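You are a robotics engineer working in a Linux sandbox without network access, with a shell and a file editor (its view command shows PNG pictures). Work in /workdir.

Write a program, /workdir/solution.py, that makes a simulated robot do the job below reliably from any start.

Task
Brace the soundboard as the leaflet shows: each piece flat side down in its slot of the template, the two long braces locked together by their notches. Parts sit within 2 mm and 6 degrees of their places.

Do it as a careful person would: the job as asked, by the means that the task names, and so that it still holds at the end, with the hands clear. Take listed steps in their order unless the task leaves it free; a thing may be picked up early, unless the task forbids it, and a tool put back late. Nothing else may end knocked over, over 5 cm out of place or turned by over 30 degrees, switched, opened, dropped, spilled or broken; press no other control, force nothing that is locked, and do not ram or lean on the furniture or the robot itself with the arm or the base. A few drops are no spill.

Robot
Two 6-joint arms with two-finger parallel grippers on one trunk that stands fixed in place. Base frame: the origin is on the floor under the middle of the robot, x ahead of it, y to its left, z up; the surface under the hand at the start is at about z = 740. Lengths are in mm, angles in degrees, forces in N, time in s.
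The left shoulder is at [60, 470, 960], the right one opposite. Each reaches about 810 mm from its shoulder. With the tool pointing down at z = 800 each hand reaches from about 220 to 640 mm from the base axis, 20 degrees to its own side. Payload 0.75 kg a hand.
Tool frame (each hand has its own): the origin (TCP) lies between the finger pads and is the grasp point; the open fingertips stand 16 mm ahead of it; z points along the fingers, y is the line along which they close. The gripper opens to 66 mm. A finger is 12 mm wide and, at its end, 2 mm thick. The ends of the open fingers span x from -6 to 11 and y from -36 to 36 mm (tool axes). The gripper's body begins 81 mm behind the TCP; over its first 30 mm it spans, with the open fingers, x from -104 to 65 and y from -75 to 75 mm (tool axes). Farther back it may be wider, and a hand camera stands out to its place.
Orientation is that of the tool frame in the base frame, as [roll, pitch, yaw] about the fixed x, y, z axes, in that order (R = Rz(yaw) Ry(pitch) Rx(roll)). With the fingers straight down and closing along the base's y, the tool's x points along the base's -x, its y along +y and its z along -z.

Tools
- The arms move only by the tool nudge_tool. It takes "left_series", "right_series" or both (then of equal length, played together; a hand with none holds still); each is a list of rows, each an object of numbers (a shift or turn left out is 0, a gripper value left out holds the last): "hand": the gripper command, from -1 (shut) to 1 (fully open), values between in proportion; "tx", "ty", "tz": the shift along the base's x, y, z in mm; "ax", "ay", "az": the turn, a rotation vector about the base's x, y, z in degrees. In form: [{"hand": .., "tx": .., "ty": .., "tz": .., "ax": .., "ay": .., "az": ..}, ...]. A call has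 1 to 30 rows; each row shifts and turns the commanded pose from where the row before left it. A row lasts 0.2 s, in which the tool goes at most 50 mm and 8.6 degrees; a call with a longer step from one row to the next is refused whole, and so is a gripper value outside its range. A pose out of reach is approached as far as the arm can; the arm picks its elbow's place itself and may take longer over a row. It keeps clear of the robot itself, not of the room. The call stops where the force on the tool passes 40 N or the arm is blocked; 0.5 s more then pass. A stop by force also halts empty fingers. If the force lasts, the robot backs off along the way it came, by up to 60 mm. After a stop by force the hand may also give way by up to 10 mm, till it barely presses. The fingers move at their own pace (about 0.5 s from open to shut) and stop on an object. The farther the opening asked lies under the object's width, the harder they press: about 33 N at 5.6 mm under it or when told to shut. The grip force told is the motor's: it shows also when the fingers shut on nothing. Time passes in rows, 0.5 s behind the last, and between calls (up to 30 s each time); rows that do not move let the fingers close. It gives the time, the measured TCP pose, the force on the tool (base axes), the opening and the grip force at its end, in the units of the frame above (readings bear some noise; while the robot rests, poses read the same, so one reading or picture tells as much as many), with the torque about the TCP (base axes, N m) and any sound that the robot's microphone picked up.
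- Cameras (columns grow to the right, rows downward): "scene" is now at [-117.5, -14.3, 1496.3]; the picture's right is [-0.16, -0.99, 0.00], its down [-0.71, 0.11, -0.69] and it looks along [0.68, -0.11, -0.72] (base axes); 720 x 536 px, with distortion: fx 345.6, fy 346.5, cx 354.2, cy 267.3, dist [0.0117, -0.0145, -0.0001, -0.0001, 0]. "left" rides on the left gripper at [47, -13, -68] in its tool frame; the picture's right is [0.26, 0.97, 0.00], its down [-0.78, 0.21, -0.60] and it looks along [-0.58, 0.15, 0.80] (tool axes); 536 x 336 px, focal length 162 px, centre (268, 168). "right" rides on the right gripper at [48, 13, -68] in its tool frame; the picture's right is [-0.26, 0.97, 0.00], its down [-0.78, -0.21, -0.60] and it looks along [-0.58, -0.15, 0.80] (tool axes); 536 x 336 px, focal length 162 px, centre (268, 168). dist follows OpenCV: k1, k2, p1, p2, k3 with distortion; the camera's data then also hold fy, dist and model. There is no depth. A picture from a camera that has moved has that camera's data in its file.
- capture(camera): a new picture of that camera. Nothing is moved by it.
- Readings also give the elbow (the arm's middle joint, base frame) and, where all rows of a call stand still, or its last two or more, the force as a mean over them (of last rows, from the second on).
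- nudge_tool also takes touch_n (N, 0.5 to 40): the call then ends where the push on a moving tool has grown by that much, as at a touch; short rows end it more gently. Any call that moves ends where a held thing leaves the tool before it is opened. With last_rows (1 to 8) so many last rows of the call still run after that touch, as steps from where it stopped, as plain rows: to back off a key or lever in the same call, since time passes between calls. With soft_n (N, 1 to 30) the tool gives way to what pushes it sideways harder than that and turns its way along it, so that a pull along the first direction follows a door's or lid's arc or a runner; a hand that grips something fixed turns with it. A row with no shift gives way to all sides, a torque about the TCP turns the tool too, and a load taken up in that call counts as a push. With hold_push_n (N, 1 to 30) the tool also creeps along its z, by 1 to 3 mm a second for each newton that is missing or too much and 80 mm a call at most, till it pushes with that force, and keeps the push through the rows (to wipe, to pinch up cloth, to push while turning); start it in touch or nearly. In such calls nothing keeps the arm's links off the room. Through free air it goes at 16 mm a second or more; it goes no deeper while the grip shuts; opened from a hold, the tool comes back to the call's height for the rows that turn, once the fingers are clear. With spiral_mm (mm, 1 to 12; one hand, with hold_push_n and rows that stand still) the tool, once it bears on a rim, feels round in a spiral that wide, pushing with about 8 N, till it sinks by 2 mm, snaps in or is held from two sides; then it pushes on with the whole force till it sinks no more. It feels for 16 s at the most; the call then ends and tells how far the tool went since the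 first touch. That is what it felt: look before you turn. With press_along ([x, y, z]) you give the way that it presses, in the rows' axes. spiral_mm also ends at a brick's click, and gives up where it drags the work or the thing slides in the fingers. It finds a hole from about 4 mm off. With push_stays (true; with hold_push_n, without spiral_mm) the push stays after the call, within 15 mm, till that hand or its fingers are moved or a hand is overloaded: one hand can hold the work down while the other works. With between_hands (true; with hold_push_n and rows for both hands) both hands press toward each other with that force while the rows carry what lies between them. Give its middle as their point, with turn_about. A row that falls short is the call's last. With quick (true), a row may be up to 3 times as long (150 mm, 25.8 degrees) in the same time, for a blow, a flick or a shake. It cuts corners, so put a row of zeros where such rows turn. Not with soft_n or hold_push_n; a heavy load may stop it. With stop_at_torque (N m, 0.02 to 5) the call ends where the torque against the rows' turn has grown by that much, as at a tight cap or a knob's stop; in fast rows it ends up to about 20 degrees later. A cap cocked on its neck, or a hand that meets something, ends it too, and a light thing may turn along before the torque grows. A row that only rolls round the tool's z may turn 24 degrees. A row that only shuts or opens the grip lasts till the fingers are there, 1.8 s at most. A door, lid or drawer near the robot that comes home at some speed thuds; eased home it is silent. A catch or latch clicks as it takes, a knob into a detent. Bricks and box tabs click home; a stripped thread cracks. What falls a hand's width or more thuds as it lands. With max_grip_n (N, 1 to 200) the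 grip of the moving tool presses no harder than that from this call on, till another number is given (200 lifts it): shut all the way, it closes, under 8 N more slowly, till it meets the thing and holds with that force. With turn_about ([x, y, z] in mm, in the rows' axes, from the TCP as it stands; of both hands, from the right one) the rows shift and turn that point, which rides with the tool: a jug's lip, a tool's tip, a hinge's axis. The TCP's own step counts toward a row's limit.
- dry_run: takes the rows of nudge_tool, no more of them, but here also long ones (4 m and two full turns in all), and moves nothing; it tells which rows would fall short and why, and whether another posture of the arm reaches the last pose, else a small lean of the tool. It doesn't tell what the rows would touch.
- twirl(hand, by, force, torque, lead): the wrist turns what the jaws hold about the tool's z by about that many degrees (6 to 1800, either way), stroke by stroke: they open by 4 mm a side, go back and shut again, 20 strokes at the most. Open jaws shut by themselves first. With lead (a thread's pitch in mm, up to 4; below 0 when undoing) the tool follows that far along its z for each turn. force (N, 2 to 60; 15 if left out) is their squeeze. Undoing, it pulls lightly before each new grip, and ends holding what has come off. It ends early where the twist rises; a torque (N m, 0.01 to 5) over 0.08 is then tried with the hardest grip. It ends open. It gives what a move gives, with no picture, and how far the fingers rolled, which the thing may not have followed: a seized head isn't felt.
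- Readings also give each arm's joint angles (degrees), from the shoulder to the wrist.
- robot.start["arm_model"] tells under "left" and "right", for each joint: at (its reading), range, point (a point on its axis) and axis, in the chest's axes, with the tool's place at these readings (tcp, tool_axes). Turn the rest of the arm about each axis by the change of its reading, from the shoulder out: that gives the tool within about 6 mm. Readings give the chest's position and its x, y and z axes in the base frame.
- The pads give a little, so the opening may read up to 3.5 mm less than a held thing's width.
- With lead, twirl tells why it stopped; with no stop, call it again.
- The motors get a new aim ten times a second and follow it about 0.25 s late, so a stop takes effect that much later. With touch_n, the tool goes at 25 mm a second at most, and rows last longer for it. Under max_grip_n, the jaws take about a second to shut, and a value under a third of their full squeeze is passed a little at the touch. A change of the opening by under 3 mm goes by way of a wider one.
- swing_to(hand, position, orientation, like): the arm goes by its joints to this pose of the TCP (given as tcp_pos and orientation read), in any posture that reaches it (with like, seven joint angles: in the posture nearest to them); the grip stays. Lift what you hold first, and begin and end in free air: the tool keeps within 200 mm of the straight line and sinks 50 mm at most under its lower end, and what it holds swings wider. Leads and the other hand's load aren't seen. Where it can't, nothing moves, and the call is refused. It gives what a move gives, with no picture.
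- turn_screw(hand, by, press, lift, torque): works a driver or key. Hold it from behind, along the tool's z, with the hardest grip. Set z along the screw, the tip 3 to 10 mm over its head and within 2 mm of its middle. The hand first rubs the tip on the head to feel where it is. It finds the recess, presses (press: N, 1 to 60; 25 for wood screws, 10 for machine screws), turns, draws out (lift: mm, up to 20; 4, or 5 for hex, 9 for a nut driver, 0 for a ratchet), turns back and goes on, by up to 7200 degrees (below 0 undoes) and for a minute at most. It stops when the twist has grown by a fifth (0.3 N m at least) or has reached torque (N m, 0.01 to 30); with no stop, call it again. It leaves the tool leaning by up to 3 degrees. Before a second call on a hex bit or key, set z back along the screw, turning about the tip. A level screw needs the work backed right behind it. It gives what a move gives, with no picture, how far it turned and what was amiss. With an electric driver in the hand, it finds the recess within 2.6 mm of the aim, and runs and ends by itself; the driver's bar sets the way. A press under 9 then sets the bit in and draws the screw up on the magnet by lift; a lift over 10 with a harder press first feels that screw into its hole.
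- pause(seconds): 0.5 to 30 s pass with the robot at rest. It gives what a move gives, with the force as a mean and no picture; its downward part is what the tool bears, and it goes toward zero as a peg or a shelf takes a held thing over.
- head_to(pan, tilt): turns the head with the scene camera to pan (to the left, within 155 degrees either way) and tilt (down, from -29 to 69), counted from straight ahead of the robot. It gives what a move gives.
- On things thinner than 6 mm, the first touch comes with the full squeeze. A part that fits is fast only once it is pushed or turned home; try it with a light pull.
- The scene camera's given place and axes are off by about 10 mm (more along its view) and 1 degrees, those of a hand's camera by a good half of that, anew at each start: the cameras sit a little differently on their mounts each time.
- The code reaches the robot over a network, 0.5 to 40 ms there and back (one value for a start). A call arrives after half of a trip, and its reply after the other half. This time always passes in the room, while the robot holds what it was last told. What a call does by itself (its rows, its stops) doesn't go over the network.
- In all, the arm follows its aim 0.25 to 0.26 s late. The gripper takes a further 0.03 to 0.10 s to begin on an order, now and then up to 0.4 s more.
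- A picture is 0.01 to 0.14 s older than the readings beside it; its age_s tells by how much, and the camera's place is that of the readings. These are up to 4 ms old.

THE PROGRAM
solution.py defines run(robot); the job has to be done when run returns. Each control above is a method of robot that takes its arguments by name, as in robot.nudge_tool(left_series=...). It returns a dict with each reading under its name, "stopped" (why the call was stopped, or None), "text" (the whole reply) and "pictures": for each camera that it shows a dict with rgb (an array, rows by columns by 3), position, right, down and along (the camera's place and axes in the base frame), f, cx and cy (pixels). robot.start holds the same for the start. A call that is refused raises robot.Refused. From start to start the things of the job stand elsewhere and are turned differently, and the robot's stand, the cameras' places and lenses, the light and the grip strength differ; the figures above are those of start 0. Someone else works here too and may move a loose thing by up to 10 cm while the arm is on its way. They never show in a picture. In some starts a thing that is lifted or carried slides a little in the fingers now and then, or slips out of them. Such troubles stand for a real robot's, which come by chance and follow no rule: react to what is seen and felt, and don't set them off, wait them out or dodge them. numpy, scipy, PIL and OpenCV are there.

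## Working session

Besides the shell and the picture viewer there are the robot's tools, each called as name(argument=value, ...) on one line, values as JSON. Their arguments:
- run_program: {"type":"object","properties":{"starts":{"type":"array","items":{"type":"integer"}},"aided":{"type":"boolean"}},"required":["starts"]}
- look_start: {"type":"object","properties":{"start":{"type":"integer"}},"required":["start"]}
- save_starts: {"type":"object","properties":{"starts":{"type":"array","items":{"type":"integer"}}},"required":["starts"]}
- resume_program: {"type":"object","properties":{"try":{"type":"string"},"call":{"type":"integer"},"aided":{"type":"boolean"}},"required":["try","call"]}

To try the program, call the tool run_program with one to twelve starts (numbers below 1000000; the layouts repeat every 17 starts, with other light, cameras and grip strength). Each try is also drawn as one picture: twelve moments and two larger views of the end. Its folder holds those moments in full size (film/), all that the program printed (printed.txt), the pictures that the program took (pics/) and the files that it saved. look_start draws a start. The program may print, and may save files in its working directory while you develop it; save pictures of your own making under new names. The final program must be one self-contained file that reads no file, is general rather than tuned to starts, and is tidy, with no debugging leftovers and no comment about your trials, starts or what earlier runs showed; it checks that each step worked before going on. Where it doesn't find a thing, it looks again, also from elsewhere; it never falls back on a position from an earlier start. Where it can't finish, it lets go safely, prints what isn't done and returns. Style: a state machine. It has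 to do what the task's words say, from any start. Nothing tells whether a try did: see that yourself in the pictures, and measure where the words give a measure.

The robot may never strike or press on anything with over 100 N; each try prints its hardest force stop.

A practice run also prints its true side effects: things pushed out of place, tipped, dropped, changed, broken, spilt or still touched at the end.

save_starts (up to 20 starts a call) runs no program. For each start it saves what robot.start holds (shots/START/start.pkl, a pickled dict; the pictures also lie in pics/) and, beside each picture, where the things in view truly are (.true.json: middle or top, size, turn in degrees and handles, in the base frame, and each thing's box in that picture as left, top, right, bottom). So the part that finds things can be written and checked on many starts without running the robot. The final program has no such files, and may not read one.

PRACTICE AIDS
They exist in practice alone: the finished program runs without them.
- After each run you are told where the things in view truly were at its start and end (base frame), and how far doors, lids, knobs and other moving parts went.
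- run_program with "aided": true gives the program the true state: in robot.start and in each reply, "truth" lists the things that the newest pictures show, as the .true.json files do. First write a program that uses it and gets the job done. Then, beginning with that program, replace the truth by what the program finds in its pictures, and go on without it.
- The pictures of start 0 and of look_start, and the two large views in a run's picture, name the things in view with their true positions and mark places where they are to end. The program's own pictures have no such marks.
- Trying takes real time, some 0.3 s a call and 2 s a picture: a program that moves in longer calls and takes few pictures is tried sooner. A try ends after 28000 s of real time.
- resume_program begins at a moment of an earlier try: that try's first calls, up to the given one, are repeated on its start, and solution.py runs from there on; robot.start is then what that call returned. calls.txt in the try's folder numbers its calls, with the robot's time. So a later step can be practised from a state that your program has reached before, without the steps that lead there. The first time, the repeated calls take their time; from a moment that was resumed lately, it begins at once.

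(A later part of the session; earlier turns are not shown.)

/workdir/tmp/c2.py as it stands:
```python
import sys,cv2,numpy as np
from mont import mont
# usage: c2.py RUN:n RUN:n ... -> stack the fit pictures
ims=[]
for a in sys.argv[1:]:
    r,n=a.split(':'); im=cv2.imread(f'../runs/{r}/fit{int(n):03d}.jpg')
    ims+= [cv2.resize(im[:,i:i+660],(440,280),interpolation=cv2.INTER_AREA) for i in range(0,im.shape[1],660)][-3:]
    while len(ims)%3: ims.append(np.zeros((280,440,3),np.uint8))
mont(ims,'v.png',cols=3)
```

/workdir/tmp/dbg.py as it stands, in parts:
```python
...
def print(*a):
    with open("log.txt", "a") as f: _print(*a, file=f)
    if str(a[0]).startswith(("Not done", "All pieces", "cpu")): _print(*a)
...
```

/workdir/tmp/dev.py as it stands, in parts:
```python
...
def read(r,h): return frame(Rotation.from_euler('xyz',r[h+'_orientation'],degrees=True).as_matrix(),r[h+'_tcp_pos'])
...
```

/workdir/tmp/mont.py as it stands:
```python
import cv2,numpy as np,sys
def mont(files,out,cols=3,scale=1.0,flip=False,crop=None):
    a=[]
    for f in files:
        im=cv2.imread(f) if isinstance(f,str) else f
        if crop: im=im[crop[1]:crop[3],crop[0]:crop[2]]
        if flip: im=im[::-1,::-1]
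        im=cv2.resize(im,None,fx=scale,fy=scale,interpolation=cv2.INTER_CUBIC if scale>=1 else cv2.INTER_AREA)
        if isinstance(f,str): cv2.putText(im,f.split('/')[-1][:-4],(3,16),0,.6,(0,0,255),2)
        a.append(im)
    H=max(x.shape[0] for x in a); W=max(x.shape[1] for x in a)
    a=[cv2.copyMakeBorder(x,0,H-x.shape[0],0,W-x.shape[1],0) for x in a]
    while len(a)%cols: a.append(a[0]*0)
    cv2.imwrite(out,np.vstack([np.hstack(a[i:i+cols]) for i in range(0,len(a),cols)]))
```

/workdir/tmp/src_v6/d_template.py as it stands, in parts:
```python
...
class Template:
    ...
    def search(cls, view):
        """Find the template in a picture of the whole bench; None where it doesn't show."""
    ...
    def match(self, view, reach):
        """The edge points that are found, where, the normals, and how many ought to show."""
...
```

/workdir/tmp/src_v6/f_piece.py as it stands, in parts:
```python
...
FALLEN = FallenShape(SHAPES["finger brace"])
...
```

```bash
cd /workdir/tmp; cat > lean2.py <<'E'
import re,glob,sys
import numpy as np
v=lambda l,k=0:[float(x) for x in re.findall(r'\[([^\]]*)\]',l)[k].split()]
for run in sys.argv[1:]:
  for f in sorted(glob.glob(f'/workdir/runs/{run}_start*/log.txt')):
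    s=f.split('start')[1].split('/')[0]; on=False; out=''
    for l in open(f):
        if l.startswith('TAKE'):
            if out: print(out)
            m=re.search(r'-> (\w+ \w+) finger brace lean (\S+)',l); on=bool(m) and float(m[2])!=0; out=''
            if on: out=f"{s} {m[1][4:7]} {m[2]:>5} p{re.search(r'pitch (-?[0-9]+)',l)[1]} h{re.search(r'heading ([0-9]+)',l)[1]}"; nchk=0
        elif not on: continue
        elif l.startswith('  grasp'): out+=' g%.1f'%v(l)[2]
        elif l.startswith('  slid'): out+=' s'+l.split()[1]
        elif l.startswith('  flat'): a=v(l); out+=' fl(%.1f,%.1f,%.1f)'%tuple(a[:3])
        elif l.startswith('  seen'): a=v(l); out+=' se(%.1f,%.1f,%.1f r%.0f)'%tuple(a[:4])
        elif l.startswith('  opened'): a=v(l); out+=' op(%.1f,%.1f,%.1f)'%tuple(a[:3])
        elif 'CHECK' in l and not nchk: a=v(l,-1); out+=' C(%.1f,%.1f,%.1f r%.0f)'%tuple(a[:4]); nchk=1
        elif l.startswith('PRESS'): out+=' P'
        elif l.startswith('Setback'): out+=' X'
    if out: print(out)
E
python lean2.py 021 022 | cut -c1-200
```

```text
119 low -13.5 p20 h180 g0.1 s9.0 s7.5 fl(0.2,-1.2,0.7) se(-0.6,-0.5,0.9 r-14) op(-0.2,-1.7,2.1) C(-1.2,0.4,-0.7 r1)
119 low  13.5 p10 h0 g-0.7 s9.0 s7.5 fl(2.4,1.0,0.7) se(1.1,0.3,0.6 r14) op(1.2,1.0,0.7) C(1.0,-0.5,-0.5 r-1)
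119 low  13.5 p0 h0 g-0.6 s6.0 s6.0 fl(-0.0,0.6,0.9) se(-0.8,0.3,0.6 r14) op(-0.8,0.5,0.6) C(-0.7,-0.2,-0.4 r-0)
119 low  13.5 p10 h0 g0.3 s7.5 s7.5 fl(2.5,1.1,0.2) se(1.0,0.3,0.3 r14) op(0.7,0.1,0.1) C(1.0,0.6,0.2 r27) X
119 low -13.5 p10 h180 g-1.4 s7.5 s9.0 fl(-1.9,-1.2,2.0) se(-0.8,-0.2,1.6 r-15) op(-1.0,-0.3,1.7) C(-0.9,-0.5,0.5 r-18) X P s4.5 X P s1.5 X
119 low -13.5 p10 h180 g-0.0 s9.0 s4.5 fl(-1.0,-1.6,0.9) se(-0.6,-0.5,1.0 r-15) op(-0.4,-1.5,1.0) C(-0.9,-0.2,-0.6 r1)
121 low -13.5 p10 h180 g-0.2 s4.5 s4.5 fl(-2.1,-0.3,0.1) se(-0.8,-0.5,0.2 r-14) op(-0.2,-1.4,0.4) C(-0.7,0.4,-0.1 r-1)
121 low -13.5 p0 h180 g-0.8 s7.5 s6.0 fl(1.0,-0.7,0.6) se(0.8,-0.5,0.3 r-14) op(-0.1,-1.3,0.4) C(0.7,-0.3,-0.4 r-1)
121 low  13.5 p10 h0 g-0.7 s6.0 s6.0 fl(1.0,1.0,1.2) se(0.8,0.4,0.8 r14) op(0.5,-0.2,0.0) C(0.8,0.3,-0.2 r0)
123 low -13.5 p10 h180 g-0.2 s9.0 s11.0 fl(0.1,-1.2,0.1) se(-0.8,-0.3,0.5 r-14) op(-0.7,-0.6,0.6) C(-0.9,0.1,-0.3 r0)
123 low  13.5 p10 h0 g-0.3 s7.5 s6.0 fl(1.2,1.0,-0.3) se(1.0,0.4,0.1 r14) op(1.0,0.2,-0.1) C(0.8,0.5,-0.4 r-0)
123 low -13.5 p10 h180 g-0.1 s4.5 s3.5 fl(-1.9,-0.3,-0.8) se(-1.0,-0.3,-0.1 r-14) op(-0.8,-0.9,-0.2) C(-0.8,0.3,-0.3 r-1)
123 low  13.5 p10 h0 g-0.8 s6.0 s7.5 fl(2.1,1.3,1.1) se(0.9,0.4,0.7 r14) op(0.9,0.9,0.3) C(-0.3,0.6,2.6 r7) X
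123 low -13.5 p10 h180 g-2.8 s11.0 s4.5 fl(-1.0,-2.0,2.5) se(-1.0,-0.5,1.5 r-15) op(-0.8,-0.1,1.2) C(-0.8,-0.5,-0.4 r-1)
14 low -29.0 p10 h180 g-0.8 s9.0 s6.0 fl(-1.9,-1.5,1.3) se(-1.0,-0.8,2.0 r-30) op(-0.5,-1.2,1.9) C(-0.8,-1.3,0.8 r-23) X P s6.0
15 low -29.0 p10 h180 g-0.7 s9.0 s11.0 fl(1.1,-1.5,2.6) se(-0.7,-1.2,1.7 r-30) op(-0.4,-1.8,2.0) C(-0.8,-0.7,0.8 r-25) X
15 low -29.0 p10 h180 g-1.9 s4.5 s6.0 fl(-0.8,-0.3,-0.1) se(-0.9,-1.2,0.6 r-29) op(-1.0,-0.9,1.5) C(-1.0,-1.0,0.4 r-20) X P s1.5
2 low -13.5 p10 h180 g0.6 s4.5 s4.5 fl(-0.8,-0.4,0.7) se(-1.0,-0.4,0.2 r-14) op(0.4,-2.2,1.4) C(-0.7,-0.4,-0.3 r-0)
2 low -13.5 p0 h180 g0.7 s7.5 s9.0 fl(0.2,-1.1,2.6) se(0.6,-0.5,1.0 r-14) op(0.7,-1.4,2.2) C(0.7,0.1,-0.3 r-0)
2 low  13.5 p10 h0 g-0.1 s7.5 s7.5 fl(0.4,0.9,0.6) se(0.9,0.4,0.7 r14) op(-0.2,2.2,2.0) C(1.0,0.2,-0.4 r-0)
2 low  13.5 p28 h0 g-2.5 X
31 low -29.0 p10 h180 g-0.1 s6.0 s4.5 fl(-2.3,0.1,1.8) se(-1.2,-1.0,1.4 r-29) op(-1.0,-2.2,3.0) C(-1.0,0.3,-0.5 r0)
32 low -29.0 p10 h180 g-0.8 s7.5 s6.0 fl(-0.6,-1.4,2.3) se(-1.0,-1.1,1.6 r-30) op(-0.6,-1.9,1.7) C(-1.0,-1.2,0.6 r-22) X P s1.5
32 low  29.0 p10 h0 g-0.6 s3.5 s3.5 fl(1.9,0.5,-0.1) se(1.0,1.4,0.2 r29) op(0.7,3.3,1.1) C(0.9,0.9,0.5 r19) X P s1.5
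32 low  29.0 p20 h0 g-0.7 s3.5 s9.0 fl(0.5,0.2,-0.7) se(1.3,1.2,-0.1 r29) op(1.2,1.6,0.0) C(0.5,-0.4,1.5 r11) X
32 low  29.0 p10 h0 g-2.5 s4.5 s4.5 fl(1.1,0.6,0.4) se(1.2,1.2,0.6 r29) op(1.1,1.4,0.5) C(0.6,-0.2,1.3 r14) X
32 low  29.0 p10 h0 g-2.5 s3.5 s9.0 fl(0.8,0.9,0.2) se(1.0,1.2,0.6 r29) op(0.9,1.6,0.6) C(1.0,1.1,0.5 r20) X P s1.5
32 low  29.0 p20 h0 g0.8 s4.5 s6.0 fl(19.0,-2.6,5.2) se(17.7,-2.6,5.2 r29) X s4.5 s9.0 fl(-7.2,1.3,6.7) se(-8.1,1.7,7.4 r28) X s2.5 s4.5 fl(10.5,0.0,5.2) se(10.0,-0.5,5.8 r29) X X op(0.2,-0.8,-1.4)
32 low -29.0 p10 h180 g-0.4 s6.0 s7.5 fl(-42.1,7.1,2.1) se(-41.1,6.2,3.4 r-29) X s6.0 s7.5 fl(0.3,0.2,5.6) se(0.7,0.4,6.3 r-29) X op(2.2,1.0,-0.9)
48 low -29.0 p10 h180 g0.4 s4.5 s6.0 fl(-1.4,-1.7,0.8) se(-1.0,-1.2,1.2 r-29) op(-1.0,-2.4,2.0) C(-0.9,-1.0,0.6 r-19) X P s1.5
49 low -26.0 p10 h180 g0.1 s3.5 s1.5 fl(-3.2,2.1,3.8) se(-2.4,1.2,5.2 r-25) X s6.0 s2.5 fl(2.6,-1.6,2.6) se(0.6,-1.1,1.7 r-27) op(0.7,-2.1,2.7) C(0.5,-0.3,-0.3 r0)
65 low -29.0 p10 h180 X
65 low -29.0 p0 h0 g0.2 s4.5 s7.5 fl(0.9,-1.4,2.0) se(1.3,-1.7,1.4 r-29) op(1.3,-3.2,3.0) C(0.8,-0.5,-0.1 r1)
66 low -26.0 p10 h180 g0.0 s1.5 s1.5 fl(-0.8,2.1,3.2) se(0.7,1.9,4.3 r-25) X s1.5 s7.5 fl(0.3,-0.7,1.1) se(0.6,-1.0,0.9 r-26) op(0.3,-1.9,2.4) C(0.5,-0.2,-0.5 r1)
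66 low  29.0 p20 h0 g0.3 s4.5 s6.0 fl(0.6,0.9,-0.5) se(0.9,1.2,0.4 r29) op(1.0,1.2,0.4) C(0.8,0.8,0.7 r18) X P s1.5
136 low -13.5 p20 h180 g0.3 s3.5 s4.5 fl(-1.3,0.0,-0.4) se(-1.1,-0.1,-0.1 r-14) op(-0.9,-0.4,-0.1) C(-0.8,0.4,-0.1 r2)
138 low -13.5 p10 h180 g-0.9 s6.0 s6.0 fl(-2.4,-0.9,0.8) se(-0.9,-0.4,0.7 r-14) op(0.0,-1.0,0.8) C(-0.9,0.3,-0.5 r-1)
139 low -13.5 p10 h180 g0.6 s11.0 s7.5 fl(-1.9,-1.8,2.0) se(-0.3,-1.1,2.1 r-14) op(-0.4,-1.1,2.9) C(-1.2,-0.3,-0.4 r-0) X
140 low -13.5 p10 h180 g0.3 s6.0 s7.5 fl(-1.7,-0.8,1.1) se(-1.0,-0.4,1.1 r-14) op(-0.8,0.5,-0.1) C(-1.1,-0.5,-0.7 r-0)
142 upp -13.5 p20 h0 g0.4 s11.0 s9.0 fl(-0.5,-2.5,-0.9) se(1.2,-0.6,0.5 r-14) op(0.8,-0.6,0.6) C(0.9,0.3,-0.1 r-0)
145 low -13.5 p10 h180 g-0.1 s6.0 s6.0 fl(-0.9,-0.8,0.1) se(-0.6,-0.6,0.4 r-14) op(-1.0,0.5,0.7) C(-0.5,-0.3,0.6 r0)
146 low -13.5 p10 h180 g0.4 s6.0 s4.5 fl(-1.8,-1.0,0.2) se(-1.4,-0.5,0.1 r-14) op(-1.1,-1.6,0.1) C(-1.3,-0.5,-0.8 r0)
150 low -29.0 p10 h180 g0.2 s7.5 s11.0 fl(0.1,-1.1,1.0) se(-1.6,-0.8,2.5 r-29) op(-1.6,-1.5,3.8) C(-1.0,-1.3,1.0 r-19) X P s1.5
150 upp -13.5 p20 h0 g-0.8 s6.0 s11.0 fl(0.2,-0.5,-1.2) se(1.1,-0.6,-0.3 r-13) op(0.9,-0.5,-0.6) C(0.5,0.5,0.6 r1)
151 low -29.0 p10 h180 g-1.0 s6.0 s6.0 fl(-0.8,-0.7,1.7) se(-2.2,-0.9,2.1 r-29) X s4.5 s7.5 fl(0.6,-1.5,2.5) se(0.3,-2.0,2.4 r-29) op(0.4,-2.3,2.2) C(0.6,-1.2,0.6 r-20) X P s2.5
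151 upp -13.5 p10 h0 g-1.2 s4.5 s11.0 fl(-0.1,-0.5,-0.5) se(1.3,-0.6,-0.5 r-13) op(1.6,0.0,-2.1) C(1.1,-0.8,0.7 r-13) X
151 upp -13.5 p10 h0 g-2.7 X
151 upp -13.5 p20 h0 g-0.2 X X X X op(0.6,-0.9,-0.3)
151 upp  13.5 p0 h0 g-0.4 s11.0 s7.5 fl(2.5,5.0,11.0) se(0.8,4.8,13.6 r13) X s9.0 s6.0 fl(-1.4,1.6,14.6) se(-2.6,1.6,15.8 r14) X X s11.0 s6.0 fl(-2.1,3.6,16.3) se(-4.4,4.0,16.8 r14) X op(1.2,-1.9,0.4)
151 upp -13.5 p28 h0 g0.3 s9.0 s11.0 fl(38.7,27.1,-3.4) se(38.4,27.9,-0.8 r-12) X s6.0 s6.0 fl(-2.7,-0.8,-0.5) se(-0.4,-0.7,-0.2 r-13) op(-0.6,-0.3,-1.0) C(-0.4,0.3,-0.5 r-0) X X X
```

```bash
cd /workdir/tmp; awk '/call 497/{f=1} f{print; n++} n>92{exit}' ../runs/022_start151/log.txt | sed -E 's/ +/ /g; s/ sd \[[^]]*\]//' | grep -vE "share 0.[0-5]" | cut -c1-150 | tail -32; python c2.py 022_start151:80 022_start151:86 022_start151:87
```

```text
TAKE finger brace [ 605. -154.8 757.2] yaw 91 tilt 47 right along 0 heading 0 pitch 10 h 6.4 open 20 askew [-10. 0. 2.] -> far upper finger brace lean
 fit081 finger brace [ 0.02 -0.32 -0.03 -2.29 0.48 0.12] hits [0, 56, 58, 44, 38] [0, 58, 58, 58, 58] share 0.84 strain 2 [0, 1, 1, 1, 1]
 grasp [-1.74 -2.69 -2.72 0.33 -0.1 0.43] F [-8.5 -5.3 10.2] open 20.4 call 504
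STOP 506 nudge_tool stopped in row 3 (right hand): the held thing left the tool; the commanded pose is now the [([1.7, -26.0, 0.0, 117.8, 1.6, 88.7, 5
Setback: the right arm stopped in row 3 (right hand): the held thing left the tool; the commanded pose is now the measured one
 fit086 finger brace FALLEN [-0.34 -0.32 0.45 0.17 -0.23 -1.27] hits [12, 46, 49] [36, 58, 58] share 0.70 strain 2 [1, 1, 1]
 fit087 finger brace FALLEN [ -0.69 -2.74 -0.52 -16.01 -1.39 -0.06] hits [22, 46, 48] [36, 58, 58] share 0.76 strain 13 [1, 1, 1]
 fit101 finger brace [ 7.54 -1.61 12.98 16.34 6.47 6.67] hits [0, 0, 15] [0, 0, 23] share 0.65 strain 22 [1, 1, 1]
 fit122 finger brace [ 3.15 1.13 8.51 -16.95 11.54 0.51] hits [40, 40, 29] [58, 58, 58] share 0.63 strain 32 [1, 0, 0]
 fit123 finger brace [ 7.01 2.21 11.05 -20.74 7.17 -0.14] hits [41, 39, 29] [58, 58, 58] share 0.63 strain 36 [1, 0, 0]
 fit124 finger brace [-0.06 -1.02 -0.12 -4.01 0.52 -3.56] hits [6, 0, 0] [6, 3, 0] share 0.60 strain 0 [1, 0, 0]
 fit134 finger brace FALLEN [ -1.63 -1. 4.34 2.94 -15.12 -9.8 ] hits [13, 0] [16, 0] share 0.81 strain 15 [1, 1]
 fit138 finger brace [ 0.38 -0.47 -1.07 -1.98 -3.13 3.04] hits [5, 2, 0] [5, 5, 0] share 0.70 strain 1 [1, 1, 0]
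 fit146 finger brace [ 0.69 1.16 3.45 15.51 -0.9 -1.12] hits [0, 0, 18] [0, 7, 23] share 0.60 strain 5 [0, 1, 0]
 fit147 finger brace [ -4.82 -3.24 -0.21 -10.07 -0.83 2.59] hits [24, 29, 11] [29, 29, 23] share 0.79 strain 8 [0, 1, 0]
 fit148 finger brace [ 2.11 -2.58 -0.47 -9.61 4.84 6.05] hits [23, 13, 0] [23, 16, 0] share 0.92 strain 4 [0, 1, 0]
 fit149 finger brace [-9.04 -1.69 1.6 -4.09 -1.59 7.66] hits [15, 21, 0] [26, 26, 0] share 0.69 strain 11 [0, 1, 0]
 fit154 finger brace [-5.32 -0.79 -1.84 -0.62 2.49 0.22] hits [13, 12, 0, 11] [13, 12, 7, 17] share 0.73 strain 3 [0, 1, 0, 1]
TAKE finger brace [547.1 64.9 758.8] yaw 165 tilt 18 left along 0 heading 180 pitch 10 h 6.4 open 20 askew [0. 0. 0.] -> [357. 13. 740.] lean 0 call 5
 grasp [ 0.36 0.69 0.99 -0.07 0. -0. ] F [ 0.7 -1.7 1.9] open 19.7 call 585
 down [-0.62 -0.73 0.78 -0.14 0.12 -0.03] F [-2. 2.9 5. ] open 6.9 call 591
 opened [-0.04 -0.63 -1.12 -0.12 -0.08 -0.03] F [-0.5 1.6 1. ] open 11.8 call 593
 fit156 finger brace [ 4.78 -0.28 0.22 0.67 -0. 1.12] hits [43] [58] share 0.74 strain 10 [0]
TAKE finger brace [357.2 18. 740.2] yaw 92 tilt 1 right along 0 heading 0 pitch 20 h 7.2 open 20 askew [0. 0. 0.] -> far upper finger brace lean -13.5
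 fit157 finger brace [ 4.33 0.08 0.88 0.06 -0.01 -1.21] hits [43, 37] [58, 58] share 0.69 strain 17 [0, 0]
 grasp [ 0.38 0.81 -0.21 -0.11 0.19 -0.06] F [-4.6 -5.8 3. ] open 20.2 call 608
Setback: the finger brace isn't where it should be
Setback: the finger brace isn't where it should be
```

View /workdir/tmp/v.png

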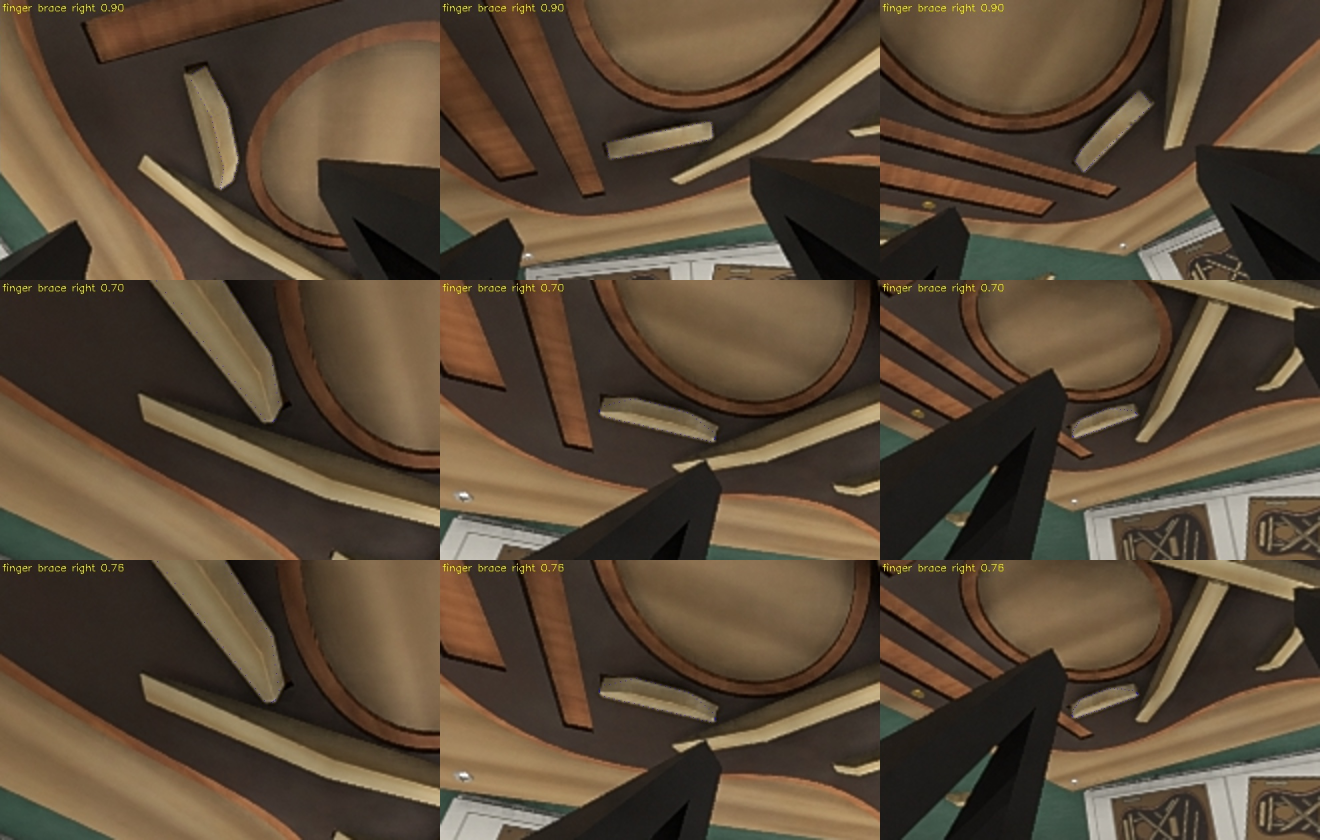

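```bash
cd /workdir/tmp; cat > t52.py <<'E'
import re,glob,sys,collections
import numpy as np
# share of the last fit(s) before a TAKE (quick examine) and the first after it (come_over)
pre=collections.defaultdict(list); post=collections.defaultdict(list)
for f in sorted(glob.glob('/workdir/runs/02[02]_start*/log.txt')+glob.glob('/workdir/runs/018_start*/log.txt')):
    L=open(f).read().split('\n')
    for i,l in enumerate(L):
        if l.startswith('TAKE'):
            kind=re.match(r'TAKE ([a-z ]+?) (FALLEN|HALF|\[)',l)[1]
            j=i-1; s=[]
            while L[j].startswith('  fit') or L[j].startswith('  notch'):
                if 'hits' in L[j] and len(re.search(r'hits \[([^\]]*)\]',L[j])[1].split(','))==1: s.append(float(re.search(r'share (\S+)',L[j])[1]))
                j-=1
            if s: pre[kind].append((max(s),f.split('/')[3]))
            if L[i+1].startswith('  fit'): post[kind].append((float(re.search(r'share (\S+)',L[i+1])[1]),f.split('/')[3]))
for k in post: print(k,len(pre[k]),[(a,b[9:]) for a,b in sorted(pre[k])[:4]],'|',[(a,b[9:]) for a,b in sorted(post[k])[:4]])
E
python t52.py; bash lg.sh 022_start148 "fit" 150 | sed -E 's/ sd \[[^]]*\]//' | tail -8; cat ../src/a_geo.py ../src/b_kin.py | grep -vE '^\s*$' | head -130
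```

```text
bridge plate 0 [] | [(0.69, '129'), (0.9, '146'), (0.91, '41'), (0.91, '125')]
notched long brace 38 [(0.94, '41'), (0.99, '44'), (0.99, '47'), (0.99, '47')] | [(0.92, '41'), (0.99, '36'), (0.99, '43'), (0.99, '47')]
lapped long brace 70 [(0.98, '41'), (0.99, '50'), (0.99, '128'), (0.99, '134')] | [(0.96, '43'), (0.96, '43'), (0.96, '43'), (0.97, '43')]
long tone bar 34 [(0.94, '137'), (0.97, '41'), (0.97, '48'), (0.97, '120')] | [(0.6, '151'), (0.63, '151'), (0.67, '151'), (0.67, '151')]
short tone bar 34 [(0.89, '44'), (0.91, '123'), (0.91, '129'), (0.92, '48')] | [(0.96, '44'), (0.96, '123'), (0.97, '143'), (0.98, '45')]
finger brace 133 [(0.59, '121'), (0.59, '129'), (0.69, '129'), (0.74, '151')] | [(0.56, '121'), (0.57, '129'), (0.59, '151'), (0.69, '151')]
flat neck brace 0 [] | [(0.96, '133'), (0.98, '45'), (0.98, '146'), (0.99, '39')]
thick cross bar 24 [(0.96, '44'), (0.97, '46'), (0.98, '120'), (0.98, '146')] | [(0.97, '140'), (0.98, '44'), (0.98, '46'), (0.98, '138')]
 fit116 notched long brace [ -1.54 -2.59 0.08 -15.59 -0.51 0.11] hits [113, 15, 114] [212, 141, 222] share 0.42 str
 fit117 notched long brace [-0. -0.13 -0.06 -0.05 0.35 -1.09] hits [2, 10, 0] [57, 100, 55] share 0.06 strain 0 [0,
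 fit118 notched long brace [ 5.05 5.96 -0.41 -19.83 0.53 -4.67] hits [101, 11, 79] [212, 137, 212] share 0.34 strain
 fit119 notched long brace [-1.44 1.51 0.19 1.06 0.3 -0.82] hits [4, 3, 3] [73, 109, 77] share 0.04 strain 0 [0, 1, 
 fit120 notched long brace [-2.77 -2.35 1.96 3.64 2.06 3.17] hits [4, 6, 1] [96, 120, 72] share 0.04 strain 2 [0, 0
 fit121 notched long brace [ 0.61 -0.39 -1.28 -1.7 -2.04 -2.88] hits [1, 39, 11] [72, 87, 169] share 0.16 strain 3 
Setback: the notched long brace isn't to be found
Not done: notched long brace, lapped long brace, long tone bar, short tone bar, far lower finger brace, near lower finger brace, far upper finger brac
import copy
from collections import Counter, namedtuple
from functools import cached_property, lru_cache
from itertools import product
import numpy as np
import cv2
from scipy import ndimage
from scipy.interpolate import CubicSpline
from scipy.linalg import block_diag
from scipy.spatial import ConvexHull, cKDTree
from scipy.spatial.transform import Rotation
DEG = np.pi / 180
# ----------------------------------------------------------------------------
# Rigid motions, as 4 x 4 matrices in mm
# ----------------------------------------------------------------------------
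def frame(rotation=None, origin=(0, 0, 0)):
    pose = np.eye(4)
    if rotation is not None:
        pose[:3, :3] = rotation
    pose[:3, 3] = origin
    return pose
def shift(x=0.0, y=0.0, z=0.0):
    return frame(None, (x, y, z))
def turn(axis, degrees):
    c, s = np.cos(degrees * DEG), np.sin(degrees * DEG)
    i, j = {"x": (1, 2), "y": (2, 0), "z": (0, 1)}[axis]
    pose = np.eye(4)
    pose[i, i], pose[i, j], pose[j, i], pose[j, j] = c, -s, s, c
    return pose
def flat_pose(x, y, z, yaw):
    return shift(x, y, z) @ turn("z", yaw)
def inverse(pose):
    return frame(pose[:3, :3].T, -pose[:3, :3].T @ pose[:3, 3])
def apply(pose, points):
    return np.asarray(points) @ pose[:3, :3].T + pose[:3, 3]
def twist(step):
    """The motion of a step: three shifts in mm and a rotation vector in degrees."""
    return frame(cv2.Rodrigues(np.asarray(step[3:], float) * DEG)[0], step[:3])
def twists(steps):
    poses = np.tile(np.eye(4), (len(steps), 1, 1))
    poses[:, :3, :3] = Rotation.from_rotvec(steps[:, 3:], degrees=True).as_matrix()
    poses[:, :3, 3] = steps[:, :3]
    return poses
def rotation_vector(matrix):
    return Rotation.from_matrix(matrix).as_rotvec(degrees=True)
def offset(start, end):
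    """The step from start to end, in the axes of start."""
    motion = inverse(start) @ end
    return np.r_[motion[:3, 3], rotation_vector(motion[:3, :3])]
def difference(start, end):
    """The step from start to end, in the base's axes."""
    return np.r_[end[:3, 3] - start[:3, 3], rotation_vector(end[:3, :3] @ start[:3, :3].T)]
def moved(pose, step):
    """The pose after a step in the base's axes."""
    return frame(twist(step)[:3, :3] @ pose[:3, :3], pose[:3, 3] + step[:3])
def raised(pose, height):
    return shift(z=height) @ pose
def yaw_of(pose):
    return np.arctan2(pose[1, 0], pose[0, 0]) / DEG
def wrap(degrees, period=360):
    return (degrees + period / 2) % period - period / 2
def norm(vector):
    return float(np.linalg.norm(vector))
def first(entries):
    return entries[0]
def unit(vectors):
    return vectors / np.maximum(np.linalg.norm(vectors, axis=-1, keepdims=True), 1e-9)
# ----------------------------------------------------------------------------
# The arms' kinematics
# ----------------------------------------------------------------------------
SIDE = {"left": -1, "right": 1}
UPPER_ARM, ELBOW_OFFSET, FOREARM, HAND = 300.0, 60.0, 300.0, 200.0
JOINT_MIN = np.array([-175, -104, 2, -175, -105, -175.0])
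JOINT_MAX = np.array([175, 70, 178, 175, 126, 175.0])
POINTING_DOWN = turn("y", 180)
def shoulder(side):
    return np.array([60.0, -470.0 * SIDE[side], 960.0])
def links(side, q):
    """The frames at the shoulder, the elbow, the wrist and the TCP."""
    sign = SIDE[side]
    upper = frame(None, shoulder(side)) @ turn("z", sign * q[0]) @ turn("y", q[1])
    elbow = upper @ shift(ELBOW_OFFSET, 0, UPPER_ARM) @ turn("y", q[2] - 90)
    wrist = elbow @ shift(FOREARM) @ turn("x", sign * q[3]) @ turn("y", q[4])
    return upper, elbow, wrist, wrist @ turn("x", sign * q[5]) @ shift(HAND) @ turn("y", 90)
def forward(side, q):
    return links(side, q)[3]
def joints_for(side, pose):
    """The joint angles that give this pose of the TCP, or None beyond the arm's length."""
    sign = SIDE[side]
    wrist = pose[:3, 3] - HAND * pose[:3, 2] - shoulder(side)
    upper, bend = np.hypot(UPPER_ARM, ELBOW_OFFSET), np.arctan2(ELBOW_OFFSET, UPPER_ARM)
    cosine = (wrist @ wrist - upper ** 2 - FOREARM ** 2) / (2 * upper * FOREARM)
    if abs(cosine) >= 1:
        return None
    fold = np.arccos(cosine)
    lean = (np.arctan2(np.hypot(wrist[0], wrist[1]), wrist[2])
            - np.arctan2(FOREARM * np.sin(fold), upper + FOREARM * cosine))
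    q = np.array([np.arctan2(wrist[1], wrist[0]), lean - bend, fold + bend]) / DEG
    rest = (turn("z", q[0]) @ turn("y", q[1] + q[2] - 90)).T[:3, :3] @ (pose @ turn("y", -90))[:3, :3]
    hand = np.array([np.arctan2(rest[1, 0], -rest[2, 0]), np.arccos(np.clip(rest[0, 0], -1, 1)),
                     np.arctan2(rest[0, 1], rest[0, 2])]) / DEG
    return np.r_[q, hand] * [sign, 1, 1, sign, 1, sign]
```

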